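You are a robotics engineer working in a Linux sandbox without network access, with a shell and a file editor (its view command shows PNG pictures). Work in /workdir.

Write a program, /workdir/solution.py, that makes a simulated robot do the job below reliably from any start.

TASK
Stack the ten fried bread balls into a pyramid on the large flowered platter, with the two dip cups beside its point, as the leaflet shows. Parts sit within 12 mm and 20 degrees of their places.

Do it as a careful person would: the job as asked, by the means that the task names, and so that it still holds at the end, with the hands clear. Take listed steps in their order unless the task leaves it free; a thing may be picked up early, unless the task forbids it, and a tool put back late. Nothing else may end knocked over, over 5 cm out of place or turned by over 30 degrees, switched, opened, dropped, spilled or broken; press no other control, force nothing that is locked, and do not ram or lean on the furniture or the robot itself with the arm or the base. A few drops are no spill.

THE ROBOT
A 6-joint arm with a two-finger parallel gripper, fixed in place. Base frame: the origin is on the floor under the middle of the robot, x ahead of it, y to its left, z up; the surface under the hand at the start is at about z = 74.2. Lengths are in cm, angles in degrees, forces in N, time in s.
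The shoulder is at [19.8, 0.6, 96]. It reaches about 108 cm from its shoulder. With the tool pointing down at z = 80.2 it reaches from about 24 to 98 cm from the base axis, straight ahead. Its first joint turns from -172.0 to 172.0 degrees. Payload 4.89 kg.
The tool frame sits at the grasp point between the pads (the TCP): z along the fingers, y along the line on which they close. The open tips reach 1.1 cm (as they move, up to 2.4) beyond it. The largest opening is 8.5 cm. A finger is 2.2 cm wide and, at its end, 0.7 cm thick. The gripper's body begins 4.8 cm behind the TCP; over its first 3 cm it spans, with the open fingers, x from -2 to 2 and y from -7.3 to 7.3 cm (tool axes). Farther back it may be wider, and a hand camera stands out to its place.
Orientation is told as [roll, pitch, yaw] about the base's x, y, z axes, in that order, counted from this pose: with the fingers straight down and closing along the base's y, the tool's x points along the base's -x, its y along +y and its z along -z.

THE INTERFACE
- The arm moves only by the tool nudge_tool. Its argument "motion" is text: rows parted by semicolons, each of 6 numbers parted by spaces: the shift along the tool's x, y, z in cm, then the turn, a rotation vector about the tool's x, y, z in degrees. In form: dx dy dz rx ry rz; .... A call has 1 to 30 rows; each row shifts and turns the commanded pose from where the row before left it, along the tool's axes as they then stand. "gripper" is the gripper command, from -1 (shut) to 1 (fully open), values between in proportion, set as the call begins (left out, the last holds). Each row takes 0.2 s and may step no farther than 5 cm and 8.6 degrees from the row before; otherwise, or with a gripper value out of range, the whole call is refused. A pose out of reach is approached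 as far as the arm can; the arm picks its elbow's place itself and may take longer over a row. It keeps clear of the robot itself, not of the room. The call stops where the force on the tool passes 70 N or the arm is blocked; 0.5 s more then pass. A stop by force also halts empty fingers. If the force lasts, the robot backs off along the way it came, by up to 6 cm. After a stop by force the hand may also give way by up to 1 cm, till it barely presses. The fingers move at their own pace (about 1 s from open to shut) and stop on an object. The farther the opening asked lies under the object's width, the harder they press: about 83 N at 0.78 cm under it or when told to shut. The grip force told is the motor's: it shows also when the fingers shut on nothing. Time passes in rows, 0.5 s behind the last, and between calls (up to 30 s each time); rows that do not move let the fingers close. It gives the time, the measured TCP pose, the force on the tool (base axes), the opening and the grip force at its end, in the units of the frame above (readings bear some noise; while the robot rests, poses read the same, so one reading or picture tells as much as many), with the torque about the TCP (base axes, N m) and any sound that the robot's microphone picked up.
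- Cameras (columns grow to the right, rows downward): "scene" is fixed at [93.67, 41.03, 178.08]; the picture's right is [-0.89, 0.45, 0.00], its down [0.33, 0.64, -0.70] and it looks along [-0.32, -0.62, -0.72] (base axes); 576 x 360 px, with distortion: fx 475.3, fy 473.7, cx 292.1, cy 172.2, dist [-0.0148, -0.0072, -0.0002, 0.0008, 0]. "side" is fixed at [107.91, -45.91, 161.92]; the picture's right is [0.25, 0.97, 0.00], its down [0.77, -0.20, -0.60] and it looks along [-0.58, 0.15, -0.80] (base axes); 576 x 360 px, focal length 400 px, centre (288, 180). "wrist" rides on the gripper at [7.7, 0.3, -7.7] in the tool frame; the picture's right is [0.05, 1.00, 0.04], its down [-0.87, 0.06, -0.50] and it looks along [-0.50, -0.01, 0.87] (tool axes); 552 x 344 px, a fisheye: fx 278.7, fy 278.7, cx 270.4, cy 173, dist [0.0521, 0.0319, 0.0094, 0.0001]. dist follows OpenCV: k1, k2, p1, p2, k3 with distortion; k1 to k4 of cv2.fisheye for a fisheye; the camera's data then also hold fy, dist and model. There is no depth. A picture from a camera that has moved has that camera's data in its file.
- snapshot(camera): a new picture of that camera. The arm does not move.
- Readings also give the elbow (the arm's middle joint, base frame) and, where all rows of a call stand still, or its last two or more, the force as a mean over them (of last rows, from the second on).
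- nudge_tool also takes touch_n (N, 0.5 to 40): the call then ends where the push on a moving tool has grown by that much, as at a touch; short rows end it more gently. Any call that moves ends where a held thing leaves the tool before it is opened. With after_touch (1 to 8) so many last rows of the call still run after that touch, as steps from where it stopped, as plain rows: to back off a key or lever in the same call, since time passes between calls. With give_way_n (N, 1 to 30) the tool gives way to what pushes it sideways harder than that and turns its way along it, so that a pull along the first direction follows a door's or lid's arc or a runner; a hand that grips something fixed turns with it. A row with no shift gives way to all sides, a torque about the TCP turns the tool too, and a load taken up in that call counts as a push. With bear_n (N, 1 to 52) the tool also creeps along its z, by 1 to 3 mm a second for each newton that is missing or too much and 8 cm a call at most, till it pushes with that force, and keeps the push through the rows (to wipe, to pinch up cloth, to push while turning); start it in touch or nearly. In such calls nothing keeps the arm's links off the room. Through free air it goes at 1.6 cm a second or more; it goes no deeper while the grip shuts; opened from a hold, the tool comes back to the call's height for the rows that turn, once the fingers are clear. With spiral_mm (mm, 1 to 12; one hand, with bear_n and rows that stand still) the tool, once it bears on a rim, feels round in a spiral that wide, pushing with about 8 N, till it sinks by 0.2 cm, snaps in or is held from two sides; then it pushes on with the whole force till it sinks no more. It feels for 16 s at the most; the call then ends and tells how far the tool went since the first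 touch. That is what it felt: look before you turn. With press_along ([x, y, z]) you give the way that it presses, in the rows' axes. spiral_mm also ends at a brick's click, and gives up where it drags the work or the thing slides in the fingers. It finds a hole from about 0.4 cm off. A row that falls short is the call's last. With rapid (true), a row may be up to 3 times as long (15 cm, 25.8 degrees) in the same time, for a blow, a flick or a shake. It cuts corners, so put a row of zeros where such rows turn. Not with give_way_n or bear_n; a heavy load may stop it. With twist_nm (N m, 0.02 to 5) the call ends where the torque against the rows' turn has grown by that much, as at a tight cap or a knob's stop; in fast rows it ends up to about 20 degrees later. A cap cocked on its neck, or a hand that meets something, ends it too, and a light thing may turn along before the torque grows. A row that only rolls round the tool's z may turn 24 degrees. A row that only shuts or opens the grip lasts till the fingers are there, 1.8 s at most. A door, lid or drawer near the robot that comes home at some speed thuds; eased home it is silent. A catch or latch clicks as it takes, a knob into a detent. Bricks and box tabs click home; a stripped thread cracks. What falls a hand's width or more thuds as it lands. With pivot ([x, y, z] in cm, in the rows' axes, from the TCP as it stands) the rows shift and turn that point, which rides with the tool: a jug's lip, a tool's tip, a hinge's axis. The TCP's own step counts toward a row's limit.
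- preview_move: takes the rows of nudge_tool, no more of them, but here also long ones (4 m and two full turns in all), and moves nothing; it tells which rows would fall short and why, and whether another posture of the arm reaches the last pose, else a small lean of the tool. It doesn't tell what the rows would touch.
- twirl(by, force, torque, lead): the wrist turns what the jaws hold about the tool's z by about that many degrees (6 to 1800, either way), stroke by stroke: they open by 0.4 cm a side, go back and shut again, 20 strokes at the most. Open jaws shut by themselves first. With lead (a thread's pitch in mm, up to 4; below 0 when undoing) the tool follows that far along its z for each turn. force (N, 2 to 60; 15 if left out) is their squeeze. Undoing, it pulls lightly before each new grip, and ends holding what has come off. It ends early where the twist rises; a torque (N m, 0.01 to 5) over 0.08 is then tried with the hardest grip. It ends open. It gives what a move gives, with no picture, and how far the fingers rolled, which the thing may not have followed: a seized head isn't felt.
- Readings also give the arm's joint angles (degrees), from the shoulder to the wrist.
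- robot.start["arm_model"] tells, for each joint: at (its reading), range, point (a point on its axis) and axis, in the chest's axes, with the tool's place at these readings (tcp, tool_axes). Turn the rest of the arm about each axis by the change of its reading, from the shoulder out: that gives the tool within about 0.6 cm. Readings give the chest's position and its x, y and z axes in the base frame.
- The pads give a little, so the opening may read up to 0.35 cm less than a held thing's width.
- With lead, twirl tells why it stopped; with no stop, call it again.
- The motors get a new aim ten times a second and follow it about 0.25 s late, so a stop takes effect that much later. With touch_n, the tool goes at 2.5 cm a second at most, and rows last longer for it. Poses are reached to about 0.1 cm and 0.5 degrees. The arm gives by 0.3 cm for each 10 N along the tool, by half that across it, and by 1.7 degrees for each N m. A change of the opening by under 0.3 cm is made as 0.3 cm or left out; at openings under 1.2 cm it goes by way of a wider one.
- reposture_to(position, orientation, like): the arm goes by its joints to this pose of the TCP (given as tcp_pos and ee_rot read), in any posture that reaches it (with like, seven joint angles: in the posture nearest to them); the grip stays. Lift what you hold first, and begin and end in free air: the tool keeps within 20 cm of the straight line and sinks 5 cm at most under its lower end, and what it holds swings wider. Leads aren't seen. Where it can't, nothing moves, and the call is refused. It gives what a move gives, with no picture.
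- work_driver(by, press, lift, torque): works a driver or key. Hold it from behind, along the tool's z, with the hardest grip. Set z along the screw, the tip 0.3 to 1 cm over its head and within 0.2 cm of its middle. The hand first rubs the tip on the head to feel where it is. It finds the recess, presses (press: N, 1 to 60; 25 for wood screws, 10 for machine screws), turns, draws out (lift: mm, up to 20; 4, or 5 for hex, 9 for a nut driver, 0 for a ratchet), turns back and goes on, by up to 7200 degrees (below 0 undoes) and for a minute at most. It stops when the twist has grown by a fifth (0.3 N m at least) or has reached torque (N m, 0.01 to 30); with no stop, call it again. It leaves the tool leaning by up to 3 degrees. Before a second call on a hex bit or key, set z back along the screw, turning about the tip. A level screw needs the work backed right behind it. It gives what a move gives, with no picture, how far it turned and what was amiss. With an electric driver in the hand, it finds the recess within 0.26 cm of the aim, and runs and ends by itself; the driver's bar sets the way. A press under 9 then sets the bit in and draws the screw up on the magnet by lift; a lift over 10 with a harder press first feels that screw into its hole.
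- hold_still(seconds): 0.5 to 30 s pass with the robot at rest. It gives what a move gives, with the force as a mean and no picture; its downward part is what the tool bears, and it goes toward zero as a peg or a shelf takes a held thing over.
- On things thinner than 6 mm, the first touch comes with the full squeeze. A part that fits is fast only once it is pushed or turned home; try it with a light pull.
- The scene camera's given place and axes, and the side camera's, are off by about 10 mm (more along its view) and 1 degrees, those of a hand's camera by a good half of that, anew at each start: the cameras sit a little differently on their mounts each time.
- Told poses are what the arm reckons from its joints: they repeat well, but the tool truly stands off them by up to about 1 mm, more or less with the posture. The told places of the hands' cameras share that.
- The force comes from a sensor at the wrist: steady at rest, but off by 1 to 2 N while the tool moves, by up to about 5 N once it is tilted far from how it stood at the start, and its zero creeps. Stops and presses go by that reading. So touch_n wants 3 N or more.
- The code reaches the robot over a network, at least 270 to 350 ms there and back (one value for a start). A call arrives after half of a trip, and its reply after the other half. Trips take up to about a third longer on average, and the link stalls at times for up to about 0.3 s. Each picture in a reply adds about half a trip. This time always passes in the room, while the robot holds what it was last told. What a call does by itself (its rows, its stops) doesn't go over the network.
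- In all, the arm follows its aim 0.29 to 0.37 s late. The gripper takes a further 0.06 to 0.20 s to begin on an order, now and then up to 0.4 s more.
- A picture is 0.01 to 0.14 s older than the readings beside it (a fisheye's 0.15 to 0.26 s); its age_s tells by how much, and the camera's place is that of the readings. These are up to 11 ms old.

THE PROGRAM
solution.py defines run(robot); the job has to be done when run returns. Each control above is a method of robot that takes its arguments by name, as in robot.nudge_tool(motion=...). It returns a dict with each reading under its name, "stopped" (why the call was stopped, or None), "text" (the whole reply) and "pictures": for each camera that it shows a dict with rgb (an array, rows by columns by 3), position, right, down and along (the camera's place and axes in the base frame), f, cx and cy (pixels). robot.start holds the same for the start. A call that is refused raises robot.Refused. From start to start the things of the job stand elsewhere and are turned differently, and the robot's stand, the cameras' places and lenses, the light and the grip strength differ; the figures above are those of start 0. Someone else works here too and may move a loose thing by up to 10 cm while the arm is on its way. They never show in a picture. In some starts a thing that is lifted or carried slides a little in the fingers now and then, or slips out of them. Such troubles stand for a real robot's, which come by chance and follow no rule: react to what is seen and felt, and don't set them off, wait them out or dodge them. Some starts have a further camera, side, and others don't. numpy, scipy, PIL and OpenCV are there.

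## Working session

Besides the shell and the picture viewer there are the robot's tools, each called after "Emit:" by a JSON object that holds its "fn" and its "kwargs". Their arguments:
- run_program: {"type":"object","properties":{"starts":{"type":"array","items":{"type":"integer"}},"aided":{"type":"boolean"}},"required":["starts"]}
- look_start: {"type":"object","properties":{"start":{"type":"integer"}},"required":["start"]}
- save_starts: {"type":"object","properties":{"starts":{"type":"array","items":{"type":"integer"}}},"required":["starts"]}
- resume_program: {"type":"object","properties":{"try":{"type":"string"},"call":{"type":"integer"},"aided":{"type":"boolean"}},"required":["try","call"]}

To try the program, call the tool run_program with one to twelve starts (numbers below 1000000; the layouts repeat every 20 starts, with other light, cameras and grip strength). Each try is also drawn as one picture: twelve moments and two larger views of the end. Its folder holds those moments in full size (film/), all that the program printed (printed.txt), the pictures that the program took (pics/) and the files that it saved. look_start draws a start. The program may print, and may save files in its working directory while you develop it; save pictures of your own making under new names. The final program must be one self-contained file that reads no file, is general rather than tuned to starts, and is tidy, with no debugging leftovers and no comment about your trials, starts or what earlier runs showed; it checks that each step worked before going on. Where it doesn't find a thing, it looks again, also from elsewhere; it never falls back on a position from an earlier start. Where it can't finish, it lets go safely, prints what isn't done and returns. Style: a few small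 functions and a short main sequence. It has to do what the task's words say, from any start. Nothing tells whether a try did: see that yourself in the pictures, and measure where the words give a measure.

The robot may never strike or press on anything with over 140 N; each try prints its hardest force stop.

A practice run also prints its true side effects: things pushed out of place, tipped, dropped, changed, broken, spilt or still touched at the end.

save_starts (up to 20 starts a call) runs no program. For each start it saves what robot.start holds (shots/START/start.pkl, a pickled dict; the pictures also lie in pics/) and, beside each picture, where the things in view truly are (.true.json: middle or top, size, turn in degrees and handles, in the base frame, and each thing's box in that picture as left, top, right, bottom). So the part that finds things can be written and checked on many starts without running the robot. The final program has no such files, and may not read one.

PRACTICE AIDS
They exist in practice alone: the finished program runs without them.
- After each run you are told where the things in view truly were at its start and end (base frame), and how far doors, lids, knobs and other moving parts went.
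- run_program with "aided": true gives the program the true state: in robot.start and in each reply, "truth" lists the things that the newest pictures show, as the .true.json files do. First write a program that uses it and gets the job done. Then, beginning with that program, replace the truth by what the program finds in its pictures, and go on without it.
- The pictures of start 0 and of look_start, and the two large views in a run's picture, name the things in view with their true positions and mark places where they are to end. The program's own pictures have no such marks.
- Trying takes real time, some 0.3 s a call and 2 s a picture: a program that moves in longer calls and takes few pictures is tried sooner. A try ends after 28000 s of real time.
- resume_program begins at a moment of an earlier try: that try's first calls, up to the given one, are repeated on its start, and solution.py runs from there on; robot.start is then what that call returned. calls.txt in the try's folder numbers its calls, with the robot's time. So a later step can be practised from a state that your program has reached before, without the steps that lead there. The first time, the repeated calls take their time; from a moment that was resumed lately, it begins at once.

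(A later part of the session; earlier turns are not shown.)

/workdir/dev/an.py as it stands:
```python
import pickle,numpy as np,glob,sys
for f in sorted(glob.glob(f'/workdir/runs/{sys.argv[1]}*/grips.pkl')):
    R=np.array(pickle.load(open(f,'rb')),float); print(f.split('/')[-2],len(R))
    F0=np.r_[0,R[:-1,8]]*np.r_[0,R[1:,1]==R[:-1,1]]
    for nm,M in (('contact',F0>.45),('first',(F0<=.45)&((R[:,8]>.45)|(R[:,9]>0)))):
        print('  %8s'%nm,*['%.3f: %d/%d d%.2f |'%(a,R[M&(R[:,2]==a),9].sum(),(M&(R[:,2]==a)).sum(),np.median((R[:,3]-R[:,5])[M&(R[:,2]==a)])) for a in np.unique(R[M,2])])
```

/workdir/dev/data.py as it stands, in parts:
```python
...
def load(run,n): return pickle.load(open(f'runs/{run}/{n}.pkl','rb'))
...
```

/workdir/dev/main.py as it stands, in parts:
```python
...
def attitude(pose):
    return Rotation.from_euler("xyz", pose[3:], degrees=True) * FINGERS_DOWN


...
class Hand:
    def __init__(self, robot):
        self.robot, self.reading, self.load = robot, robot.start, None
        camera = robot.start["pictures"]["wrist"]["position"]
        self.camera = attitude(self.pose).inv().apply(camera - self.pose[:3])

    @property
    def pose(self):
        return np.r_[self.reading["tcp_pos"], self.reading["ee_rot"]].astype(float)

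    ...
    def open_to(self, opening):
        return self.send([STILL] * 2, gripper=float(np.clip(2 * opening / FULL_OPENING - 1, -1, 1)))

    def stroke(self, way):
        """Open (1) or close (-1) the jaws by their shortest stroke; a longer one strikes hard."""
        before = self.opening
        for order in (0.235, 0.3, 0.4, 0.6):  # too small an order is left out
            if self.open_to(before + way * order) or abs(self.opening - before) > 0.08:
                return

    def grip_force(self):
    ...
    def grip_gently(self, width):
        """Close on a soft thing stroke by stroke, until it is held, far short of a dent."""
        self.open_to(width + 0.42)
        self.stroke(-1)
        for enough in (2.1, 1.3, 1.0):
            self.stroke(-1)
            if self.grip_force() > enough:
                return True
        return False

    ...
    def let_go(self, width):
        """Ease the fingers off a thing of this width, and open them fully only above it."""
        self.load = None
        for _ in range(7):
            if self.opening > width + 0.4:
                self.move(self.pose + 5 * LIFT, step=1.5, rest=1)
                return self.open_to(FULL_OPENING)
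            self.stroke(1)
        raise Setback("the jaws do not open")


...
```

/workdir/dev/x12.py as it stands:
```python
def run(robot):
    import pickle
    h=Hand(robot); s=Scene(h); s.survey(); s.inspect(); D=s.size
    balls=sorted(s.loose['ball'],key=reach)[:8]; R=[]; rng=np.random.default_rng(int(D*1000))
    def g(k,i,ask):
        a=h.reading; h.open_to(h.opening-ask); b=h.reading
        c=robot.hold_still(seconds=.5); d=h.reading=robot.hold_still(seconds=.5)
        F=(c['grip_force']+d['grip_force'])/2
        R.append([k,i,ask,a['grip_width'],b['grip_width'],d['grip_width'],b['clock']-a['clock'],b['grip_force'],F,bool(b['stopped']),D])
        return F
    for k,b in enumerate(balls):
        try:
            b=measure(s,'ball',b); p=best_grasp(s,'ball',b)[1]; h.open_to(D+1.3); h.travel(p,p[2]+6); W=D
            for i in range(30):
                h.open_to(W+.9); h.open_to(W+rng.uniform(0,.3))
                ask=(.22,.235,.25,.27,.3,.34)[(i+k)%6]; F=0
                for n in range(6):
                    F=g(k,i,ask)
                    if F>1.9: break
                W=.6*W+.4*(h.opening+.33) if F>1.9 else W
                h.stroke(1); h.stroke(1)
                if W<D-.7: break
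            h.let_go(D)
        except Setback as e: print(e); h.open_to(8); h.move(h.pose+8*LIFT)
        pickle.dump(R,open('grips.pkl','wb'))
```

Emit:
{"fn": "run_program", "kwargs": {"starts": [129,63,75,46,81], "aided": true}}

```text
start 129: the program ran to its end; ended at 3959 s after 2644 calls; force stops 0; side effects: fried ball broken; fried ball broken; fried ball broken; fried ball broken; picture: runs/066_start129/film.png
truly, at the start (base frame, cm): fried bread ball middle [32.8, -66.7, 77.2], turned 2.0 degrees; fried bread ball middle [83.5, -25.1, 77.2], turned -39.0 degrees; fried bread ball middle [43.4, -68.1, 77.2], turned -111.0 degrees; fried bread ball middle [93.4, -21.0, 77.2], turned -20.0 degrees; fried bread ball middle [41.5, -59.4, 77.2], turned 117.0 degrees; fried bread ball middle [90.5, -13.7, 77.2], turned -57.0 degrees; fried bread ball middle [38.1, -54.7, 77.2], turned -96.0 degrees; fried bread ball middle [84.5, -13.6, 77.2], turned 162.0 degrees; fried bread ball middle [28.6, -60.9, 77.2], turned -143.0 degrees; fried bread ball middle [77.3, -17.7, 77.2], turned 58.0 degrees; tomato sauce cup middle [30.8, -37.0, 76.1], turned 106.0 degrees; mint chutney cup middle [72.8, -9.3, 76.1], turned 141.0 degrees; large flowered platter middle [58.5, -37.8, 75.5], turned -155.0 degrees; steel draining plate middle [36.8, -62.1, 75.4], turned 35.0 degrees
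truly, at the end (base frame, cm): fried bread ball middle [33.0, -66.9, 77.2], turned 0.0 degrees; fried bread ball middle [83.8, -25.3, 77.2], turned -42.0 degrees; fried bread ball middle [43.5, -68.2, 77.2], turned -111.0 degrees; fried bread ball middle [93.4, -20.9, 77.2], turned -20.0 degrees; fried bread ball middle [41.7, -59.5, 77.2], turned 114.0 degrees; fried bread ball middle [90.5, -13.7, 77.2], turned -57.0 degrees; fried bread ball middle [38.2, -54.7, 77.2], turned -96.0 degrees; fried bread ball middle [84.8, -13.7, 77.2], turned 168.0 degrees; fried bread ball middle [28.8, -61.0, 77.2], turned -146.0 degrees; fried bread ball middle [77.4, -17.9, 77.2], turned 60.0 degrees; tomato sauce cup middle [30.8, -37.0, 76.1], turned 106.0 degrees; mint chutney cup middle [72.8, -9.3, 76.1], turned 141.0 degrees; steel draining plate middle [86.4, -18.9, 75.4], turned 32.0 degrees; platter leaflet middle [84.4, -53.3, 87.1], turned -154.0 degrees; large flowered platter middle [58.5, -37.8, 75.5], turned -155.0 degrees; rice dumpling middle [122.1, -3.6, 76.6], turned -116.0 degrees
least [0.25 0.2  0.24 0.23 0.18 0.18 0.22 0.22] 0.215
least [0.21 0.24 0.23 0.23 0.22 0.22 0.17 0.21] 0.216

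start 63: the program ran to its end; ended at 4102 s after 2808 calls; force stops 0; side effects: none; picture: runs/066_start63/film.png
truly, at the start (base frame, cm): fried bread ball middle [12.2, -57.4, 75.8], turned -59.0 degrees; fried bread ball middle [74.0, -22.2, 75.8], turned 161.0 degrees; fried bread ball middle [24.1, -59.2, 75.8], turned -10.0 degrees; fried bread ball middle [83.2, -20.4, 75.8], turned 162.0 degrees; fried bread ball middle [27.6, -51.5, 75.8], turned 134.0 degrees; fried bread ball middle [83.6, -12.8, 75.8], turned -14.0 degrees; fried bread ball middle [21.6, -45.8, 75.8], turned 159.0 degrees; fried bread ball middle [76.1, -13.5, 75.8], turned -108.0 degrees; fried bread ball middle [14.1, -47.8, 75.8], turned -166.0 degrees; fried bread ball middle [69.9, -17.2, 75.8], turned 9.0 degrees; tomato sauce cup middle [35.5, -21.9, 74.7], turned 148.0 degrees; mint chutney cup middle [58.1, -8.3, 74.7], turned 107.0 degrees; steel draining plate middle [77.4, -17.8, 73.7], turned 29.0 degrees; large flowered platter middle [50.0, -35.9, 74.1], turned -114.0 degrees
truly, at the end (base frame, cm): fried bread ball middle [12.6, -57.3, 75.8], turned -69.0 degrees; fried bread ball middle [74.3, -22.2, 75.8], turned 171.0 degrees; fried bread ball middle [24.3, -59.3, 75.8], turned -10.0 degrees; fried bread ball middle [83.2, -20.4, 75.8], turned 162.0 degrees; fried bread ball middle [27.9, -51.5, 75.8], turned 141.0 degrees; fried bread ball middle [83.7, -12.8, 75.8], turned -14.0 degrees; fried bread ball middle [21.7, -45.9, 75.8], turned 170.0 degrees; fried bread ball middle [76.3, -13.5, 75.8], turned -99.0 degrees; fried bread ball middle [14.2, -47.8, 75.8], turned -159.0 degrees; fried bread ball middle [70.3, -17.0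, 75.8], turned 3.0 degrees; tomato sauce cup middle [35.5, -21.9, 74.7], turned 148.0 degrees; mint chutney cup middle [58.1, -8.3, 74.7], turned 107.0 degrees; steel draining plate middle [77.5, -17.8, 73.7], turned 29.0 degrees; large flowered platter middle [50.0, -35.9, 74.1], turned -114.0 degrees; platter leaflet middle [67.3, -59.8, 87.0], turned -143.0 degrees; rice dumpling middle [108.8, -1.8, 75.3], turned -111.0 degrees
least [0.25 0.2  0.24 0.23 0.26 0.21 0.21 0.21] 0.226
least [0.21 0.21 0.24 0.19 0.23 0.22 0.22 0.21] 0.216

start 75: the program ran to its end; ended at 3800 s after 2492 calls; force stops 0; side effects: fried ball broken; fried ball broken; fried ball broken; fried ball broken; fried ball broken; fried ball broken; picture: runs/066_start75/film.png
truly, at the start (base frame, cm): fried bread ball middle [38.1, -46.7, 77.0], turned -8.0 degrees; fried bread ball middle [89.4, -2.2, 77.0], turned 23.0 degrees; fried bread ball middle [44.8, -41.2, 77.0], turned -42.0 degrees; fried bread ball middle [93.7, 3.3, 77.0], turned 133.0 degrees; fried bread ball middle [43.9, -35.2, 77.0], turned -71.0 degrees; fried bread ball middle [88.7, 11.3, 77.0], turned 117.0 degrees; fried bread ball middle [34.4, -33.8, 77.0], turned -120.0 degrees; fried bread ball middle [81.3, 6.5, 77.0], turned 32.0 degrees; fried bread ball middle [32.7, -40.7, 77.0], turned 133.0 degrees; fried bread ball middle [82.4, 0.2, 77.0], turned -3.0 degrees; tomato sauce cup middle [63.4, 13.7, 76.0], turned 161.0 degrees; mint chutney cup middle [39.4, -17.3, 76.0], turned 120.0 degrees; steel draining plate middle [38.4, -40.6, 75.0], turned 64.0 degrees; large flowered platter middle [62.5, -19.3, 75.4], turned -142.0 degrees
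truly, at the end (base frame, cm): fried bread ball middle [38.3, -46.8, 77.0], turned -19.0 degrees; fried bread ball middle [89.5, -2.2, 77.0], turned 23.0 degrees; fried bread ball middle [45.1, -41.5, 77.0], turned -43.0 degrees; fried bread ball middle [93.8, 3.4, 77.0], turned 133.0 degrees; fried bread ball middle [44.0, -35.5, 77.0], turned -73.0 degrees; fried bread ball middle [89.1, 11.3, 77.0], turned 118.0 degrees; fried bread ball middle [34.6, -34.0, 77.0], turned -117.0 degrees; fried bread ball middle [81.6, 6.4, 77.0], turned 29.0 degrees; fried bread ball middle [32.9, -40.8, 77.0], turned 137.0 degrees; fried bread ball middle [82.6, 0.1, 77.0], turned -2.0 degrees; tomato sauce cup middle [63.4, 13.7, 76.0], turned 161.0 degrees; mint chutney cup middle [39.4, -17.3, 76.0], turned 120.0 degrees; steel draining plate middle [87.1, 3.1, 75.0], turned 57.0 degrees; rice dumpling middle [101.9, 38.2, 76.4], turned 157.0 degrees; rice dumpling middle [107.5, 35.4, 76.4], turned -79.0 degrees; rice dumpling middle [113.2, 32.6, 76.4], turned 45.0 degrees
least [0.22 0.21 0.25 0.2  0.23 0.22 0.21 0.21] 0.219
least [0.22 0.22 0.21 0.21 0.21 0.2  0.24 0.19] 0.213

start 46: the program ran to its end; ended at 3849 s after 2611 calls; force stops 0; side effects: fried ball broken; fried ball broken; fried ball broken; picture: runs/066_start46/film.png
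truly, at the start (base frame, cm): fried bread ball middle [33.8, -58.0, 77.0], turned 98.0 degrees; fried bread ball middle [91.0, -14.2, 77.0], turned -56.0 degrees; fried bread ball middle [43.0, -56.7, 77.0], turned 47.0 degrees; fried bread ball middle [97.0, -11.0, 77.0], turned 26.0 degrees; fried bread ball middle [47.7, -50.5, 77.0], turned -111.0 degrees; fried bread ball middle [93.2, -2.5, 77.0], turned 159.0 degrees; fried bread ball middle [40.3, -44.2, 77.0], turned 81.0 degrees; fried bread ball middle [87.2, -3.6, 77.0], turned 43.0 degrees; fried bread ball middle [34.1, -47.3, 77.0], turned 33.0 degrees; fried bread ball middle [82.4, -8.6, 77.0], turned 150.0 degrees; tomato sauce cup middle [70.1, -4.0, 75.9], turned -11.0 degrees; mint chutney cup middle [48.4, -23.2, 75.9], turned 172.0 degrees; large flowered platter middle [67.4, -32.7, 75.3], turned -140.0 degrees
truly, at the end (base frame, cm): fried bread ball middle [33.9, -58.4, 77.0], turned 92.0 degrees; fried bread ball middle [91.5, -14.3, 77.0], turned -58.0 degrees; fried bread ball middle [43.3, -57.1, 77.0], turned 47.0 degrees; fried bread ball middle [97.2, -11.0, 77.0], turned 26.0 degrees; fried bread ball middle [48.0, -50.9, 77.0], turned -118.0 degrees; fried bread ball middle [93.4, -2.6, 77.0], turned 159.0 degrees; fried bread ball middle [40.5, -44.7, 77.0], turned 83.0 degrees; fried bread ball middle [87.7, -3.7, 77.0], turned 50.0 degrees; fried bread ball middle [34.3, -47.6, 77.0], turned 32.0 degrees; fried bread ball middle [82.8, -8.9, 77.0], turned 146.0 degrees; tomato sauce cup middle [70.1, -4.0, 75.9], turned -11.0 degrees; mint chutney cup middle [48.4, -23.2, 75.9], turned 172.0 degrees; steel draining plate middle [90.0, -8.4, 75.0], turned 41.0 degrees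; large flowered platter middle [67.4, -32.7, 75.3], turned -140.0 degrees; rice dumpling middle [113.7, 19.8, 76.5], turned 156.0 degrees; platter leaflet middle [85.3, -56.4, 88.5], turned -142.0 degrees
least [0.21 0.26 0.21 0.24 0.19 0.23 0.22 0.21] 0.221
least [0.22 0.21 0.21 0.21 0.24 0.19 0.23 0.22] 0.216

start 81: the program ran to its end; ended at 3321 s after 2321 calls; force stops 0; side effects: fried ball broken; fried ball broken; fried ball broken; fried ball broken; fried ball broken; picture: runs/066_start81/film.png
truly, at the start (base frame, cm): fried bread ball middle [40.9, -42.9, 76.1], turned -135.0 degrees; fried bread ball middle [72.0, 18.1, 76.1], turned -158.0 degrees; fried bread ball middle [48.4, -40.5, 76.1], turned 159.0 degrees; fried bread ball middle [78.2, 19.3, 76.1], turned 65.0 degrees; fried bread ball middle [46.5, -31.4, 76.1], turned 77.0 degrees; fried bread ball middle [74.0, 27.3, 76.1], turned -33.0 degrees; fried bread ball middle [41.4, -29.2, 76.1], turned -31.0 degrees; fried bread ball middle [67.5, 27.0, 76.1], turned -156.0 degrees; fried bread ball middle [37.0, -36.0, 76.1], turned -93.0 degrees; fried bread ball middle [65.7, 19.4, 76.1], turned -34.0 degrees; tomato sauce cup middle [30.0, -21.1, 75.1], turned -136.0 degrees; mint chutney cup middle [50.9, 11.3, 75.1], turned 43.0 degrees; large flowered platter middle [57.9, -7.1, 74.5], turned -109.0 degrees; platter leaflet middle [82.5, -27.2, 86.4], turned -115.0 degrees; steel draining plate middle [42.0, -36.6, 74.4], turned 52.0 degrees
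truly, at the end (base frame, cm): fried bread ball middle [40.9, -42.9, 76.1], turned -128.0 degrees; fried bread ball middle [72.2, 18.1, 76.1], turned -158.0 degrees; fried bread ball middle [48.5, -40.5, 76.1], turned 164.0 degrees; fried bread ball middle [78.2, 19.3, 76.1], turned 66.0 degrees; fried bread ball middle [46.7, -31.5, 76.1], turned 77.0 degrees; fried bread ball middle [74.0, 27.3, 76.1], turned -33.0 degrees; fried bread ball middle [41.4, -29.2, 76.1], turned -32.0 degrees; fried bread ball middle [67.6, 27.0, 76.1], turned -158.0 degrees; fried bread ball middle [37.1, -36.0, 76.1], turned -98.0 degrees; fried bread ball middle [65.9, 19.4, 76.1], turned -38.0 degrees; tomato sauce cup middle [30.0, -21.1, 75.1], turned -136.0 degrees; mint chutney cup middle [50.9, 11.3, 75.1], turned 43.0 degrees; steel draining plate middle [72.1, 22.8, 74.4], turned 45.0 degrees; large flowered platter middle [57.9, -7.1, 74.5], turned -109.0 degrees; rice dumpling middle [90.7, 50.1, 75.7], turned 113.0 degrees; rice dumpling middle [102.2, 42.4, 75.7], turned 32.0 degrees
least [0.25 0.24 0.19 0.22 0.17 0.21 0.2  0.2 ] 0.210
least [0.26 0.21 0.21 0.2  0.19 0.16 0.2  0.19] 0.203
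```

```bash
cd /workdir && cp dev/main.py solution.py; python dev/an.py 066
```

```text
066_start129 504
   contact 0.005: 22/60 d0.20 | 0.015: 9/51 d0.20 | 0.025: 2/50 d0.21 | 0.035: 0/43 d0.21 | 0.050: 0/45 d0.21 |
     first 0.005: 1/47 d0.24 | 0.015: 0/46 d0.24 | 0.025: 0/46 d0.24 | 0.035: 0/46 d0.25 | 0.050: 0/47 d0.24 |
066_start46 491
   contact 0.005: 13/51 d0.22 | 0.015: 6/55 d0.22 | 0.025: 4/51 d0.22 | 0.035: 1/43 d0.22 | 0.050: 0/44 d0.22 |
     first 0.005: 6/48 d0.26 | 0.015: 1/48 d0.26 | 0.025: 1/47 d0.26 | 0.035: 0/46 d0.26 | 0.050: 0/46 d0.26 |
066_start63 550
   contact 0.005: 1/53 d0.19 | 0.015: 15/56 d0.17 | 0.025: 22/56 d0.19 | 0.035: 31/56 d0.20 | 0.050: 39/55 d0.19 |
     first 0.005: 0/49 d0.24 | 0.015: 2/49 d0.23 | 0.025: 6/50 d0.24 | 0.035: 5/50 d0.24 | 0.050: 10/52 d0.25 |
066_start75 471
   contact 0.005: 1/47 d0.20 | 0.015: 7/49 d0.20 | 0.025: 12/50 d0.22 | 0.035: 9/41 d0.24 | 0.050: 15/42 d0.27 |
     first 0.005: 2/42 d0.26 | 0.015: 4/45 d0.27 | 0.025: 2/43 d0.27 | 0.035: 5/43 d0.27 | 0.050: 4/43 d0.29 |
066_start81 413
   contact 0.005: 1/40 d0.24 | 0.015: 0/36 d0.24 | 0.025: 0/35 d0.24 | 0.035: 8/37 d0.25 | 0.050: 5/24 d0.31 |
     first 0.005: 1/43 d0.26 | 0.015: 2/44 d0.28 | 0.025: 1/44 d0.28 | 0.035: 7/47 d0.27 | 0.050: 4/43 d0.31 |
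```

```bash
cd /workdir; python - <<'E'
import pickle,numpy as np,glob,re
for st in (129,46,91,81,75,63):
    R=np.array(pickle.load(open(f'runs/064_start{st}/grips.pkl','rb')),float)
    base=np.median(R[(R[:,2]==.1),6])
    R=np.vstack([np.array(pickle.load(open(f'runs/{n}_start{st}/grips.pkl','rb')),float)[:,:11] for n in ('065',)])
    F0=np.r_[0,R[:-1,8]]*np.r_[0,R[1:,1]==R[:-1,1]]; d=R[:,3]-R[:,5]
    out=[]
    for nm,m in (('air',(R[:,8]<.3)&(d>.1)),('first',(F0<.3)&(R[:,8]>.6)),('contact',F0>.6)):
        out.append(nm+' '+' '.join('%.2f'%np.mean(R[m&(R[:,9]==0)&(R[:,2]==a),6]-base) if (m&(R[:,9]==0)&(R[:,2]==a)).any() else '-' for a in (.22,.235,.27,.34)))
    print(st,'base',round(base,2),*out,sep=' | ')
for n in ('027','029','030','035','036','049','052'):
    o=[]
    for f in sorted(glob.glob(f'runs/{n}_*/log.txt')):
        G=[l for l in open(f) if l.startswith('   grip')]
        o.append('%s:%d/%d'%(f.split('start')[1].split('/')[0],sum('!' in l for l in G),len(G)))
    print(n,*o)
E
```

```text
129 | base | 1.4 | air -0.10 -0.01 - 0.10 | first 0.07 0.05 0.07 0.16 | contact 0.22 0.23 0.23 0.24
46 | base | 1.4 | air - - - - | first 0.13 0.11 0.15 0.16 | contact 0.19 0.22 0.22 0.20
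91 | base | 1.4 | air 0.05 0.01 0.05 0.01 | first 0.06 0.04 0.05 0.31 | contact 0.31 0.39 0.24 0.22
81 | base | 1.3 | air -0.02 -0.00 0.00 - | first 0.16 0.08 0.15 0.08 | contact 0.30 0.31 0.28 0.35
75 | base | 1.4 | air 0.10 -0.00 0.00 - | first 0.12 0.09 0.08 0.11 | contact 0.31 0.25 0.26 0.34
63 | base | 1.3 | air -0.00 0.02 0.10 0.19 | first 0.08 0.12 0.05 0.05 | contact 0.25 0.28 0.45 0.76
027 44:0/16 46:1/14 48:1/14 49:0/16 65:1/12 67:0/13 71:0/19 76:1/12
029 42:2/15 44:0/50 49:0/13 60:1/15 63:12/15 75:10/15 77:0/16 78:1/15
030 63:0/0 75:0/0
035 49:1/16
036 44:3/70 46:1/16 54:5/16 63:0/15 75:2/15
049 44:1/34
052 44:0/13 80:1/12 81:2/12 82:1/12 83:0/13 85:1/13 87:1/12 91:8/16
```

```bash
cd /workdir
sed -e 's/ask=(.22,.235,.25,.27,.3,.34)\[(i+k)%6\]/ask=(.22,.235,.265)[(i+k)%3]/' -e 's/key=reach)\[:8\]/key=reach)[:5]/' -e 's/range(30)/range(27)/' dev/x12.py > dev/x14.py; grep -n "ask=\|reach\|range(" dev/x14.py; cat dev/main.py dev/x14.py > solution.py
```

```text
5:    balls=sorted(s.loose['ball'],key=reach)[:5]; R=[]; rng=np.random.default_rng(int(D*1000))
15:            for i in range(27):
17:                ask=(.22,.235,.265)[(i+k)%3]; F=0
18:                for n in range(6):
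```

Emit:
{"fn": "run_program", "kwargs": {"starts": [200,201,202,203,204,205,206,207], "aided": true}}

```text
start 200: the program ran to its end; ended at 2418 s after 1577 calls; force stops 0; side effects: fried ball broken; fried ball broken; fried ball broken; fried ball broken; picture: runs/067_start200/film.png
truly, at the start (base frame, cm): fried bread ball middle [21.6, -69.4, 76.7], turned -47.0 degrees; fried bread ball middle [79.8, -28.5, 76.7], turned -14.0 degrees; fried bread ball middle [31.1, -70.2, 76.7], turned -89.0 degrees; fried bread ball middle [84.8, -22.7, 76.7], turned -7.0 degrees; fried bread ball middle [35.8, -61.9, 76.7], turned 168.0 degrees; fried bread ball middle [79.0, -14.2, 76.7], turned -71.0 degrees; fried bread ball middle [29.8, -57.8, 76.7], turned -63.0 degrees; fried bread ball middle [70.1, -18.8, 76.7], turned 21.0 degrees; fried bread ball middle [24.2, -62.3, 76.7], turned -80.0 degrees; fried bread ball middle [71.5, -27.0, 76.7], turned 34.0 degrees; tomato sauce cup middle [58.6, -16.9, 75.6], turned 107.0 degrees; mint chutney cup middle [24.1, -44.0, 75.6], turned 115.0 degrees; large flowered platter middle [50.2, -43.3, 75.1], turned 163.0 degrees; steel draining plate middle [76.6, -22.3, 74.9], turned 54.0 degrees
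truly, at the end (base frame, cm): fried bread ball middle [21.6, -69.4, 76.7], turned -47.0 degrees; fried bread ball middle [79.8, -28.5, 76.7], turned -14.0 degrees; fried bread ball middle [31.1, -70.2, 76.7], turned -89.0 degrees; fried bread ball middle [84.8, -22.7, 76.7], turned -7.0 degrees; fried bread ball middle [36.1, -61.8, 76.7], turned 166.0 degrees; fried bread ball middle [79.0, -14.2, 76.7], turned -71.0 degrees; fried bread ball middle [29.8, -57.8, 76.7], turned -62.0 degrees; fried bread ball middle [70.1, -19.0, 76.7], turned 22.0 degrees; fried bread ball middle [24.3, -62.3, 76.7], turned -79.0 degrees; fried bread ball middle [71.5, -27.0, 76.7], turned 35.0 degrees; tomato sauce cup middle [58.6, -16.9, 75.6], turned 107.0 degrees; mint chutney cup middle [24.1, -44.0, 75.6], turned 115.0 degrees; steel draining plate middle [76.7, -22.3, 74.9], turned 54.0 degrees; large flowered platter middle [50.2, -43.3, 75.1], turned 163.0 degrees; platter leaflet middle [71.9, -64.9, 87.4], turned -154.0 degrees; rice dumpling middle [109.2, -9.5, 76.2], turned -111.0 degrees

start 201: the program ran to its end; ended at 2733 s after 1797 calls; force stops 0; side effects: fried ball broken; fried ball broken; fried ball broken; fried ball broken; fried ball broken; picture: runs/067_start201/film.png
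truly, at the start (base frame, cm): fried bread ball middle [40.9, -42.9, 76.1], turned -135.0 degrees; fried bread ball middle [72.0, 18.1, 76.1], turned -158.0 degrees; fried bread ball middle [48.4, -40.5, 76.1], turned 159.0 degrees; fried bread ball middle [78.2, 19.3, 76.1], turned 65.0 degrees; fried bread ball middle [46.5, -31.4, 76.1], turned 77.0 degrees; fried bread ball middle [74.0, 27.3, 76.1], turned -33.0 degrees; fried bread ball middle [41.4, -29.2, 76.1], turned -31.0 degrees; fried bread ball middle [67.5, 27.0, 76.1], turned -156.0 degrees; fried bread ball middle [37.0, -36.0, 76.1], turned -93.0 degrees; fried bread ball middle [65.7, 19.4, 76.1], turned -34.0 degrees; tomato sauce cup middle [30.0, -21.1, 75.1], turned -136.0 degrees; mint chutney cup middle [50.9, 11.3, 75.1], turned 43.0 degrees; steel draining plate middle [42.0, -36.6, 74.4], turned 52.0 degrees
truly, at the end (base frame, cm): fried bread ball middle [40.9, -42.8, 76.1], turned -131.0 degrees; fried bread ball middle [72.0, 18.1, 76.1], turned -158.0 degrees; fried bread ball middle [48.5, -40.7, 76.1], turned 161.0 degrees; fried bread ball middle [78.2, 19.3, 76.1], turned 65.0 degrees; fried bread ball middle [46.7, -31.2, 76.1], turned 76.0 degrees; fried bread ball middle [74.0, 27.3, 76.1], turned -33.0 degrees; fried bread ball middle [41.5, -29.4, 76.1], turned -38.0 degrees; fried bread ball middle [67.5, 27.0, 76.1], turned -156.0 degrees; fried bread ball middle [37.2, -35.7, 76.1], turned -98.0 degrees; fried bread ball middle [65.7, 19.4, 76.1], turned -34.0 degrees; tomato sauce cup middle [30.0, -21.1, 75.1], turned -136.0 degrees; mint chutney cup middle [50.9, 11.3, 75.1], turned 43.0 degrees; steel draining plate middle [42.0, -36.8, 74.4], turned 52.0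 degrees; large flowered platter middle [57.9, -7.1, 74.5], turned -109.0 degrees; platter leaflet middle [82.5, -27.2, 86.4], turned -115.0 degrees

start 202: the program ran to its end; ended at 2040 s after 1418 calls; force stops 0; side effects: none; picture: runs/067_start202/film.png
truly, at the start (base frame, cm): fried bread ball middle [15.0, -61.5, 77.1], turned 31.0 degrees; fried bread ball middle [70.4, -31.6, 77.1], turned 20.0 degrees; fried bread ball middle [27.0, -62.6, 77.1], turned -23.0 degrees; fried bread ball middle [77.6, -29.4, 77.1], turned -161.0 degrees; fried bread ball middle [30.0, -56.1, 77.1], turned -36.0 degrees; fried bread ball middle [75.4, -22.6, 77.1], turned 15.0 degrees; fried bread ball middle [23.0, -52.0, 77.1], turned 141.0 degrees; fried bread ball middle [69.1, -17.8, 77.1], turned 176.0 degrees; fried bread ball middle [17.6, -54.5, 77.1], turned -150.0 degrees; fried bread ball middle [65.8, -26.6, 77.1], turned 101.0 degrees; tomato sauce cup middle [56.4, -15.9, 76.1], turned 178.0 degrees; mint chutney cup middle [20.3, -35.0, 76.1], turned 37.0 degrees; steel draining plate middle [71.6, -25.4, 75.2], turned 41.0 degrees; large flowered platter middle [45.6, -42.0, 75.5], turned -150.0 degrees
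truly, at the end (base frame, cm): fried bread ball middle [15.1, -61.5, 77.1], turned 34.0 degrees; fried bread ball middle [70.4, -31.6, 77.1], turned 20.0 degrees; fried bread ball middle [27.0, -62.6, 77.1], turned -23.0 degrees; fried bread ball middle [77.6, -29.4, 77.1], turned -161.0 degrees; fried bread ball middle [30.0, -56.1, 77.1], turned -33.0 degrees; fried bread ball middle [75.4, -22.6, 77.1], turned 15.0 degrees; fried bread ball middle [23.1, -52.0, 77.1], turned 135.0 degrees; fried bread ball middle [69.1, -17.8, 77.1], turned 176.0 degrees; fried bread ball middle [17.7, -54.5, 77.1], turned -150.0 degrees; fried bread ball middle [65.9, -26.5, 77.1], turned 103.0 degrees; tomato sauce cup middle [56.4, -15.9, 76.1], turned 178.0 degrees; mint chutney cup middle [20.3, -35.0, 76.1], turned 37.0 degrees; steel draining plate middle [71.6, -25.4, 75.2], turned 41.0 degrees; large flowered platter middle [45.6, -42.0, 75.5], turned -150.0 degrees; platter leaflet middle [70.0, -61.4, 88.8], turned -151.0 degrees; rice dumpling middle [106.3, -8.6, 76.8], turned -113.0 degrees

start 203: the program ran to its end; ended at 2234 s after 1462 calls; force stops 0; side effects: none; picture: runs/067_start203/film.png
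truly, at the start (base frame, cm): fried bread ball middle [12.2, -57.4, 75.8], turned -59.0 degrees; fried bread ball middle [74.0, -22.2, 75.8], turned 161.0 degrees; fried bread ball middle [24.1, -59.2, 75.8], turned -10.0 degrees; fried bread ball middle [83.2, -20.4, 75.8], turned 162.0 degrees; fried bread ball middle [27.6, -51.5, 75.8], turned 134.0 degrees; fried bread ball middle [83.6, -12.8, 75.8], turned -14.0 degrees; fried bread ball middle [21.6, -45.8, 75.8], turned 159.0 degrees; fried bread ball middle [76.1, -13.5, 75.8], turned -108.0 degrees; fried bread ball middle [14.1, -47.8, 75.8], turned -166.0 degrees; fried bread ball middle [69.9, -17.2, 75.8], turned 9.0 degrees; tomato sauce cup middle [35.5, -21.9, 74.7], turned 148.0 degrees; mint chutney cup middle [58.1, -8.3, 74.7], turned 107.0 degrees; steel draining plate middle [77.4, -17.8, 73.7], turned 29.0 degrees; large flowered platter middle [50.0, -35.9, 74.1], turned -114.0 degrees
truly, at the end (base frame, cm): fried bread ball middle [12.3, -57.4, 75.8], turned -60.0 degrees; fried bread ball middle [74.0, -22.2, 75.8], turned 161.0 degrees; fried bread ball middle [24.1, -59.2, 75.8], turned -9.0 degrees; fried bread ball middle [83.2, -20.4, 75.8], turned 162.0 degrees; fried bread ball middle [27.7, -51.4, 75.8], turned 136.0 degrees; fried bread ball middle [83.6, -12.8, 75.8], turned -14.0 degrees; fried bread ball middle [21.6, -45.7, 75.8], turned 161.0 degrees; fried bread ball middle [76.1, -13.5, 75.8], turned -108.0 degrees; fried bread ball middle [14.1, -47.8, 75.8], turned -162.0 degrees; fried bread ball middle [69.9, -17.2, 75.8], turned 9.0 degrees; tomato sauce cup middle [35.5, -21.9, 74.7], turned 148.0 degrees; mint chutney cup middle [58.1, -8.3, 74.7], turned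 107.0 degrees; steel draining plate middle [19.8, -53.8, 73.7], turned 24.0 degrees; large flowered platter middle [50.0, -35.9, 74.1], turned -114.0 degrees; platter leaflet middle [67.3, -59.8, 87.0], turned -143.0 degrees

start 204: the program ran to its end; ended at 1387 s after 924 calls; force stops 0; side effects: fried ball broken; fried ball broken; fried ball broken; fried ball broken; fried ball broken; picture: runs/067_start204/film.png
truly, at the start (base frame, cm): fried bread ball middle [37.9, -44.2, 76.3], turned 83.0 degrees; fried bread ball middle [70.4, 12.8, 76.3], turned -130.0 degrees; fried bread ball middle [46.5, -43.0, 76.3], turned 60.0 degrees; fried bread ball middle [79.1, 14.5, 76.3], turned 69.0 degrees; fried bread ball middle [47.3, -36.8, 76.3], turned 38.0 degrees; fried bread ball middle [76.3, 22.8, 76.3], turned 50.0 degrees; fried bread ball middle [41.5, -32.0, 76.3], turned 140.0 degrees; fried bread ball middle [69.4, 21.2, 76.3], turned -136.0 degrees; fried bread ball middle [35.1, -38.1, 76.3], turned 108.0 degrees; fried bread ball middle [64.9, 15.8, 76.3], turned -93.0 degrees; tomato sauce cup middle [51.3, 11.0, 75.3], turned -134.0 degrees; mint chutney cup middle [27.1, -27.2, 75.3], turned -121.0 degrees; steel draining plate middle [43.2, -39.7, 74.4], turned 41.0 degrees; large flowered platter middle [57.0, -11.5, 74.6], turned -131.0 degrees
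truly, at the end (base frame, cm): fried bread ball middle [38.0, -44.0, 76.3], turned 77.0 degrees; fried bread ball middle [70.4, 12.8, 76.3], turned -130.0 degrees; fried bread ball middle [46.7, -43.1, 76.3], turned 65.0 degrees; fried bread ball middle [79.1, 14.5, 76.3], turned 69.0 degrees; fried bread ball middle [47.5, -36.8, 76.3], turned 35.0 degrees; fried bread ball middle [76.3, 22.8, 76.3], turned 50.0 degrees; fried bread ball middle [41.6, -32.0, 76.3], turned 137.0 degrees; fried bread ball middle [69.4, 21.2, 76.3], turned -136.0 degrees; fried bread ball middle [35.2, -38.2, 76.3], turned 103.0 degrees; fried bread ball middle [64.9, 15.8, 76.3], turned -93.0 degrees; tomato sauce cup middle [51.3, 11.0, 75.3], turned -134.0 degrees; mint chutney cup middle [27.1, -27.2, 75.3], turned -121.0 degrees; steel draining plate middle [43.2, -39.8, 74.4], turned 41.0 degrees; large flowered platter middle [57.0, -11.5, 74.6], turned -131.0 degrees; platter leaflet middle [84.3, -26.5, 87.9], turned -124.0 degrees

start 205: the program ran to its end; ended at 2139 s after 1398 calls; force stops 0; side effects: none; picture: runs/067_start205/film.png
truly, at the start (base frame, cm): fried bread ball middle [38.0, -60.4, 76.4], turned 58.0 degrees; fried bread ball middle [83.3, -20.1, 76.4], turned -126.0 degrees; fried bread ball middle [44.7, -58.3, 76.4], turned 11.0 degrees; fried bread ball middle [89.4, -14.1, 76.4], turned 105.0 degrees; fried bread ball middle [47.0, -49.9, 76.4], turned 75.0 degrees; fried bread ball middle [84.8, -6.6, 76.4], turned -73.0 degrees; fried bread ball middle [38.7, -46.1, 76.4], turned -30.0 degrees; fried bread ball middle [77.6, -8.4, 76.4], turned -45.0 degrees; fried bread ball middle [34.6, -52.0, 76.4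], turned -31.0 degrees; fried bread ball middle [78.0, -15.6, 76.4], turned 49.0 degrees; tomato sauce cup middle [31.7, -37.9, 75.3], turned 16.0 degrees; mint chutney cup middle [67.3, 2.4, 75.3], turned -19.0 degrees; steel draining plate middle [82.9, -12.9, 74.4], turned 42.0 degrees
truly, at the end (base frame, cm): fried bread ball middle [38.1, -60.4, 76.4], turned 63.0 degrees; fried bread ball middle [83.3, -20.1, 76.4], turned -126.0 degrees; fried bread ball middle [44.8, -58.3, 76.4], turned 5.0 degrees; fried bread ball middle [89.4, -14.1, 76.4], turned 105.0 degrees; fried bread ball middle [47.2, -49.9, 76.4], turned 72.0 degrees; fried bread ball middle [84.8, -6.6, 76.4], turned -73.0 degrees; fried bread ball middle [38.8, -46.1, 76.4], turned -35.0 degrees; fried bread ball middle [77.6, -8.4, 76.4], turned -45.0 degrees; fried bread ball middle [34.7, -52.1, 76.4], turned -26.0 degrees; fried bread ball middle [78.0, -15.6, 76.4], turned 49.0 degrees; tomato sauce cup middle [31.7, -37.9, 75.3], turned 16.0 degrees; mint chutney cup middle [67.3, 2.4, 75.3], turned -19.0 degrees; steel draining plate middle [40.8, -53.4, 74.4], turned 50.0 degrees; platter leaflet middle [75.2, -52.1, 86.3], turned -135.0 degrees; large flowered platter middle [58.5, -26.6, 74.7], turned -141.0 degrees

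start 206: the program ran to its end; ended at 2382 s after 1537 calls; force stops 0; side effects: none; picture: runs/067_start206/film.png
truly, at the start (base frame, cm): fried bread ball middle [33.8, -58.0, 77.0], turned 98.0 degrees; fried bread ball middle [91.0, -14.2, 77.0], turned -56.0 degrees; fried bread ball middle [43.0, -56.7, 77.0], turned 47.0 degrees; fried bread ball middle [97.0, -11.0, 77.0], turned 26.0 degrees; fried bread ball middle [47.7, -50.5, 77.0], turned -111.0 degrees; fried bread ball middle [93.2, -2.5, 77.0], turned 159.0 degrees; fried bread ball middle [40.3, -44.2, 77.0], turned 81.0 degrees; fried bread ball middle [87.2, -3.6, 77.0], turned 43.0 degrees; fried bread ball middle [34.1, -47.3, 77.0], turned 33.0 degrees; fried bread ball middle [82.4, -8.6, 77.0], turned 150.0 degrees; tomato sauce cup middle [70.1, -4.0, 75.9], turned -11.0 degrees; mint chutney cup middle [48.4, -23.2, 75.9], turned 172.0 degrees; steel draining plate middle [40.1, -52.5, 75.0], turned 23.0 degrees
truly, at the end (base frame, cm): fried bread ball middle [33.9, -57.9, 77.0], turned 91.0 degrees; fried bread ball middle [91.0, -14.2, 77.0], turned -56.0 degrees; fried bread ball middle [43.2, -56.6, 77.0], turned 48.0 degrees; fried bread ball middle [97.0, -11.0, 77.0], turned 26.0 degrees; fried bread ball middle [47.9, -50.6, 77.0], turned -118.0 degrees; fried bread ball middle [93.2, -2.5, 77.0], turned 159.0 degrees; fried bread ball middle [40.5, -44.3, 77.0], turned 84.0 degrees; fried bread ball middle [87.2, -3.6, 77.0], turned 43.0 degrees; fried bread ball middle [34.2, -47.2, 77.0], turned 32.0 degrees; fried bread ball middle [82.4, -8.6, 77.0], turned 150.0 degrees; tomato sauce cup middle [70.1, -4.0, 75.9], turned -11.0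 degrees; mint chutney cup middle [48.4, -23.2, 75.9], turned 172.0 degrees; steel draining plate middle [40.2, -52.6, 75.0], turned 23.0 degrees; large flowered platter middle [67.4, -32.7, 75.3], turned -140.0 degrees; platter leaflet middle [85.3, -56.4, 88.5], turned -142.0 degrees

start 207: the program ran to its end; ended at 2155 s after 1471 calls; force stops 0; side effects: fried ball broken; fried ball broken; picture: runs/067_start207/film.png
truly, at the start (base frame, cm): fried bread ball middle [31.2, -61.2, 75.9], turned 80.0 degrees; fried bread ball middle [80.4, -32.5, 75.9], turned 15.0 degrees; fried bread ball middle [37.6, -55.8, 75.9], turned -6.0 degrees; fried bread ball middle [85.5, -34.6, 75.9], turned 161.0 degrees; fried bread ball middle [35.8, -48.9, 75.9], turned 102.0 degrees; fried bread ball middle [88.7, -23.7, 75.9], turned -32.0 degrees; fried bread ball middle [26.8, -50.5, 75.9], turned 8.0 degrees; fried bread ball middle [83.0, -22.7, 75.9], turned -96.0 degrees; fried bread ball middle [26.9, -57.6, 75.9], turned 28.0 degrees; fried bread ball middle [77.9, -25.1, 75.9], turned -141.0 degrees; tomato sauce cup middle [71.7, -10.1, 74.9], turned 3.0 degrees; mint chutney cup middle [43.1, -22.8, 74.9], turned -33.0 degrees; large flowered platter middle [57.2, -34.4, 74.3], turned -150.0 degrees; steel draining plate middle [83.0, -28.0, 74.1], turned 13.0 degrees; platter leaflet middle [64.0, -68.7, 86.8], turned -151.0 degrees
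truly, at the end (base frame, cm): fried bread ball middle [31.3, -61.1, 75.9], turned 81.0 degrees; fried bread ball middle [80.4, -32.5, 75.9], turned 15.0 degrees; fried bread ball middle [37.7, -55.9, 75.9], turned -7.0 degrees; fried bread ball middle [85.5, -34.6, 75.9], turned 161.0 degrees; fried bread ball middle [35.9, -49.0, 75.9], turned 102.0 degrees; fried bread ball middle [88.7, -23.7, 75.9], turned -32.0 degrees; fried bread ball middle [26.9, -50.5, 75.9], turned 8.0 degrees; fried bread ball middle [83.0, -22.7, 75.9], turned -96.0 degrees; fried bread ball middle [27.1, -57.6, 75.9], turned 32.0 degrees; fried bread ball middle [77.9, -25.1, 75.9], turned -141.0 degrees; tomato sauce cup middle [71.7, -10.1, 74.9], turned 3.0 degrees; mint chutney cup middle [43.1, -22.8, 74.9], turned -33.0 degrees; steel draining plate middle [32.5, -54.8, 74.1], turned 70.0 degrees; platter leaflet middle [64.0, -68.7, 86.8], turned -151.0 degrees; large flowered platter middle [57.2, -34.4, 74.3], turned -150.0 degrees
```

```bash
cd /workdir && cp dev/main.py solution.py; python dev/an.py 067
```

```text
067_start200 321
   contact 0.220: 33/50 d0.12 | 0.235: 18/40 d0.17 | 0.265: 2/30 d0.20 |
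     first 0.220: 8/44 d0.23 | 0.235: 1/46 d0.23 | 0.265: 0/45 d0.23 |
067_start201 394
   contact 0.220: 55/82 d0.12 | 0.235: 37/77 d0.15 | 0.265: 0/61 d0.19 |
     first 0.220: 13/45 d0.23 | 0.235: 2/47 d0.23 | 0.265: 0/45 d0.23 |
067_start202 270
   contact 0.220: 12/26 d0.18 | 0.235: 2/24 d0.20 | 0.265: 0/20 d0.20 |
     first 0.220: 4/44 d0.25 | 0.235: 0/45 d0.25 | 0.265: 0/45 d0.25 |
067_start203 285
   contact 0.220: 6/32 d0.18 | 0.235: 1/31 d0.18 | 0.265: 11/37 d0.18 |
     first 0.220: 1/45 d0.23 | 0.235: 0/45 d0.24 | 0.265: 3/46 d0.24 |
067_start204 180
   contact 0.220: 3/30 d0.23 | 0.235: 4/32 d0.27 | 0.265: 16/36 d0.26 |
     first 0.220: 1/25 d0.27 | 0.235: 4/26 d0.27 | 0.265: 3/26 d0.27 |
067_start205 263
   contact 0.220: 1/34 d0.24 | 0.235: 0/33 d0.24 | 0.265: 0/35 d0.24 |
     first 0.220: 0/44 d0.27 | 0.235: 0/45 d0.27 | 0.265: 0/45 d0.27 |
067_start206 310
   contact 0.220: 3/52 d0.16 | 0.235: 6/45 d0.16 | 0.265: 30/44 d0.16 |
     first 0.220: 0/45 d0.24 | 0.235: 0/46 d0.24 | 0.265: 9/47 d0.24 |
067_start207 287
   contact 0.220: 15/35 d0.19 | 0.235: 8/28 d0.19 | 0.265: 2/26 d0.19 |
     first 0.220: 0/44 d0.26 | 0.235: 0/45 d0.26 | 0.265: 0/45 d0.23 |
```

```bash
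cd /workdir; python - <<'E'
p='dev/main.py'
s=open(p).read()
def rep(a,b):
    global s
    assert s.count(a)==1,(a,s.count(a))
    s=s.replace(a,b)
rep("""        self.camera = attitude(self.pose).inv().apply(camera - self.pose[:3])
""","""        self.camera = attitude(self.pose).inv().apply(camera - self.pose[:3])
        self.bounces = {0.28: [False], 0.225: [False]}  # of the jaws, for each size of order
""")
rep('''    def stroke(self, way):
        """Open (1) or close (-1) the jaws by their shortest stroke; a longer one strikes hard."""
        before = self.opening
        for order in (0.235, 0.3, 0.4, 0.6):  # too small an order is left out
            if self.open_to(before + way * order) or abs(self.opening - before) > 0.08:
                return
''','''    def stroke(self, orders):
        """Ask for these changes of the opening until one is made; too small a one is left out."""
        before = self.opening
        for order in orders:
            if self.open_to(before + order) or abs(self.opening - before) > 0.08:
                return

    def tighten(self):
        """Close by the shortest stroke. A longer one strikes hard, and so do jaws that bounce."""
        smoothest = min(self.bounces, key=lambda order: np.mean(self.bounces[order]))
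        self.stroke([-smoothest - more for more in (0, 0.015, 0.03, 0.06, 0.15)])
        self.bounces[smoothest].append(bool(self.reading["stopped"]))
''')
rep("""        self.stroke(-1)
        for enough in (2.1, 1.3, 1.0):
            self.stroke(-1)
""","""        self.tighten()
        for enough in (2.1, 1.3, 1.0):
            self.tighten()
""")
rep("self.stroke(1)","self.stroke((0.235, 0.3, 0.4, 0.6))")
open(p,'w').write(s)
print(max(map(len,s.splitlines())), s.count('stroke('))
E
cat dev/main.py dev/wrap.py > solution.py; python -c "import solution"
```

```text
100 3
```

Emit:
{"fn": "run_program", "kwargs": {"starts": [129,201,204]}}

```text
start 129: the program ran to its end; ended at 1359 s after 630 calls; force stops 0; side effects: none; picture: runs/068_start129/film.png
truly, at the start (base frame, cm): fried bread ball middle [32.8, -66.7, 77.2], turned 2.0 degrees; fried bread ball middle [83.5, -25.1, 77.2], turned -39.0 degrees; fried bread ball middle [43.4, -68.1, 77.2], turned -111.0 degrees; fried bread ball middle [93.4, -21.0, 77.2], turned -20.0 degrees; fried bread ball middle [41.5, -59.4, 77.2], turned 117.0 degrees; fried bread ball middle [90.5, -13.7, 77.2], turned -57.0 degrees; fried bread ball middle [38.1, -54.7, 77.2], turned -96.0 degrees; fried bread ball middle [84.5, -13.6, 77.2], turned 162.0 degrees; fried bread ball middle [28.6, -60.9, 77.2], turned -143.0 degrees; fried bread ball middle [77.3, -17.7, 77.2], turned 58.0 degrees; tomato sauce cup middle [30.8, -37.0, 76.1], turned 106.0 degrees; mint chutney cup middle [72.8, -9.3, 76.1], turned 141.0 degrees; large flowered platter middle [58.5, -37.8, 75.5], turned -155.0 degrees; steel draining plate middle [36.8, -62.1, 75.4], turned 35.0 degrees
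truly, at the end (base frame, cm): fried bread ball middle [56.3, -44.4, 77.3], turned -90.0 degrees; fried bread ball middle [62.2, -40.1, 80.7], turned -7.0 degrees; fried bread ball middle [57.1, -34.9, 77.3], turned -140.0 degrees; fried bread ball middle [59.4, -39.8, 84.1], turned -40.0 degrees; fried bread ball middle [56.8, -39.6, 77.3], turned 147.0 degrees; fried bread ball middle [58.3, -37.3, 80.7], turned -86.0 degrees; fried bread ball middle [60.7, -42.5, 77.3], turned -123.0 degrees; fried bread ball middle [57.9, -42.1, 80.6], turned 70.0 degrees; fried bread ball middle [60.9, -37.6, 77.3], turned 128.0 degrees; fried bread ball middle [64.9, -40.4, 77.3], turned 86.0 degrees; tomato sauce cup middle [61.5, -30.0, 76.6], turned 27.0 degrees; mint chutney cup middle [50.5, -35.2, 76.6], turned 162.0 degrees; large flowered platter middle [58.5, -37.8, 75.5], turned -155.0 degrees; platter leaflet middle [84.4, -53.3, 87.1], turned -154.0 degrees; steel draining plate middle [36.8, -62.1, 75.4], turned 35.0 degrees

start 201: the program ran to its end; ended at 1365 s after 613 calls; force stops 0; side effects: none; picture: runs/068_start201/film.png
truly, at the start (base frame, cm): fried bread ball middle [40.9, -42.9, 76.1], turned -135.0 degrees; fried bread ball middle [72.0, 18.1, 76.1], turned -158.0 degrees; fried bread ball middle [48.4, -40.5, 76.1], turned 159.0 degrees; fried bread ball middle [78.2, 19.3, 76.1], turned 65.0 degrees; fried bread ball middle [46.5, -31.4, 76.1], turned 77.0 degrees; fried bread ball middle [74.0, 27.3, 76.1], turned -33.0 degrees; fried bread ball middle [41.4, -29.2, 76.1], turned -31.0 degrees; fried bread ball middle [67.5, 27.0, 76.1], turned -156.0 degrees; fried bread ball middle [37.0, -36.0,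 76.1], turned -93.0 degrees; fried bread ball middle [65.7, 19.4, 76.1], turned -34.0 degrees; tomato sauce cup middle [30.0, -21.1, 75.1], turned -136.0 degrees; mint chutney cup middle [50.9, 11.3, 75.1], turned 43.0 degrees; steel draining plate middle [42.0, -36.6, 74.4], turned 52.0 degrees
truly, at the end (base frame, cm): fried bread ball middle [61.0, -12.8, 76.2], turned 154.0 degrees; fried bread ball middle [61.9, -6.0, 79.4], turned -107.0 degrees; fried bread ball middle [63.8, -4.3, 76.2], turned -151.0 degrees; fried bread ball middle [60.0, -7.7, 82.7], turned 57.0 degrees; fried bread ball middle [57.8, -9.6, 76.2], turned 128.0 degrees; fried bread ball middle [57.5, -7.0, 79.4], turned -47.0 degrees; fried bread ball middle [62.3, -8.6, 76.2], turned -43.0 degrees; fried bread ball middle [60.3, -10.2, 79.4], turned 131.0 degrees; fried bread ball middle [59.4, -5.2, 76.2], turned -165.0 degrees; fried bread ball middle [55.0, -6.2, 76.2], turned -47.0 degrees; tomato sauce cup middle [54.5, 0.1, 75.6], turned 163.0 degrees; mint chutney cup middle [50.9, -10.8, 75.6], turned 82.0 degrees; large flowered platter middle [57.9, -7.1, 74.5], turned -109.0 degrees; platter leaflet middle [82.5, -27.2, 86.4], turned -115.0 degrees; steel draining plate middle [42.0, -36.6, 74.4], turned 52.0 degrees

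start 204: the program ran to its end; ended at 1249 s after 588 calls; force stops 0; side effects: none; picture: runs/068_start204/film.png
truly, at the start (base frame, cm): fried bread ball middle [37.9, -44.2, 76.3], turned 83.0 degrees; fried bread ball middle [70.4, 12.8, 76.3], turned -130.0 degrees; fried bread ball middle [46.5, -43.0, 76.3], turned 60.0 degrees; fried bread ball middle [79.1, 14.5, 76.3], turned 69.0 degrees; fried bread ball middle [47.3, -36.8, 76.3], turned 38.0 degrees; fried bread ball middle [76.3, 22.8, 76.3], turned 50.0 degrees; fried bread ball middle [41.5, -32.0, 76.3], turned 140.0 degrees; fried bread ball middle [69.4, 21.2, 76.3], turned -136.0 degrees; fried bread ball middle [35.1, -38.1, 76.3], turned 108.0 degrees; fried bread ball middle [64.9, 15.8, 76.3], turned -93.0 degrees; tomato sauce cup middle [51.3, 11.0, 75.3], turned -134.0 degrees; mint chutney cup middle [27.1, -27.2, 75.3], turned -121.0 degrees; steel draining plate middle [43.2, -39.7, 74.4], turned 41.0 degrees; large flowered platter middle [57.0, -11.5, 74.6], turned -131.0 degrees
truly, at the end (base frame, cm): fried bread ball middle [55.9, -14.1, 76.4], turned 113.0 degrees; fried bread ball middle [58.2, -15.9, 80.0], turned 139.0 degrees; fried bread ball middle [64.4, -11.1, 76.4], turned 90.0 degrees; fried bread ball middle [58.8, -13.1, 83.7], turned 47.0 degrees; fried bread ball middle [57.7, -18.8, 76.4], turned -11.0 degrees; fried bread ball middle [56.5, -11.3, 80.0], turned 21.0 degrees; fried bread ball middle [61.1, -15.2, 76.4], turned 110.0 degrees; fried bread ball middle [61.6, -12.2, 80.0], turned -98.0 degrees; fried bread ball middle [59.3, -10.3, 76.4], turned 25.0 degrees; fried bread ball middle [54.4, -9.3, 76.4], turned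 -133.0 degrees; tomato sauce cup middle [56.6, -2.7, 75.8], turned 147.0 degrees; mint chutney cup middle [48.1, -12.3, 75.8], turned -99.0 degrees; large flowered platter middle [57.0, -11.6, 74.6], turned -131.0 degrees; platter leaflet middle [84.3, -26.5, 87.9], turned -124.0 degrees; steel draining plate middle [43.2, -39.7, 74.4], turned 41.0 degrees
```

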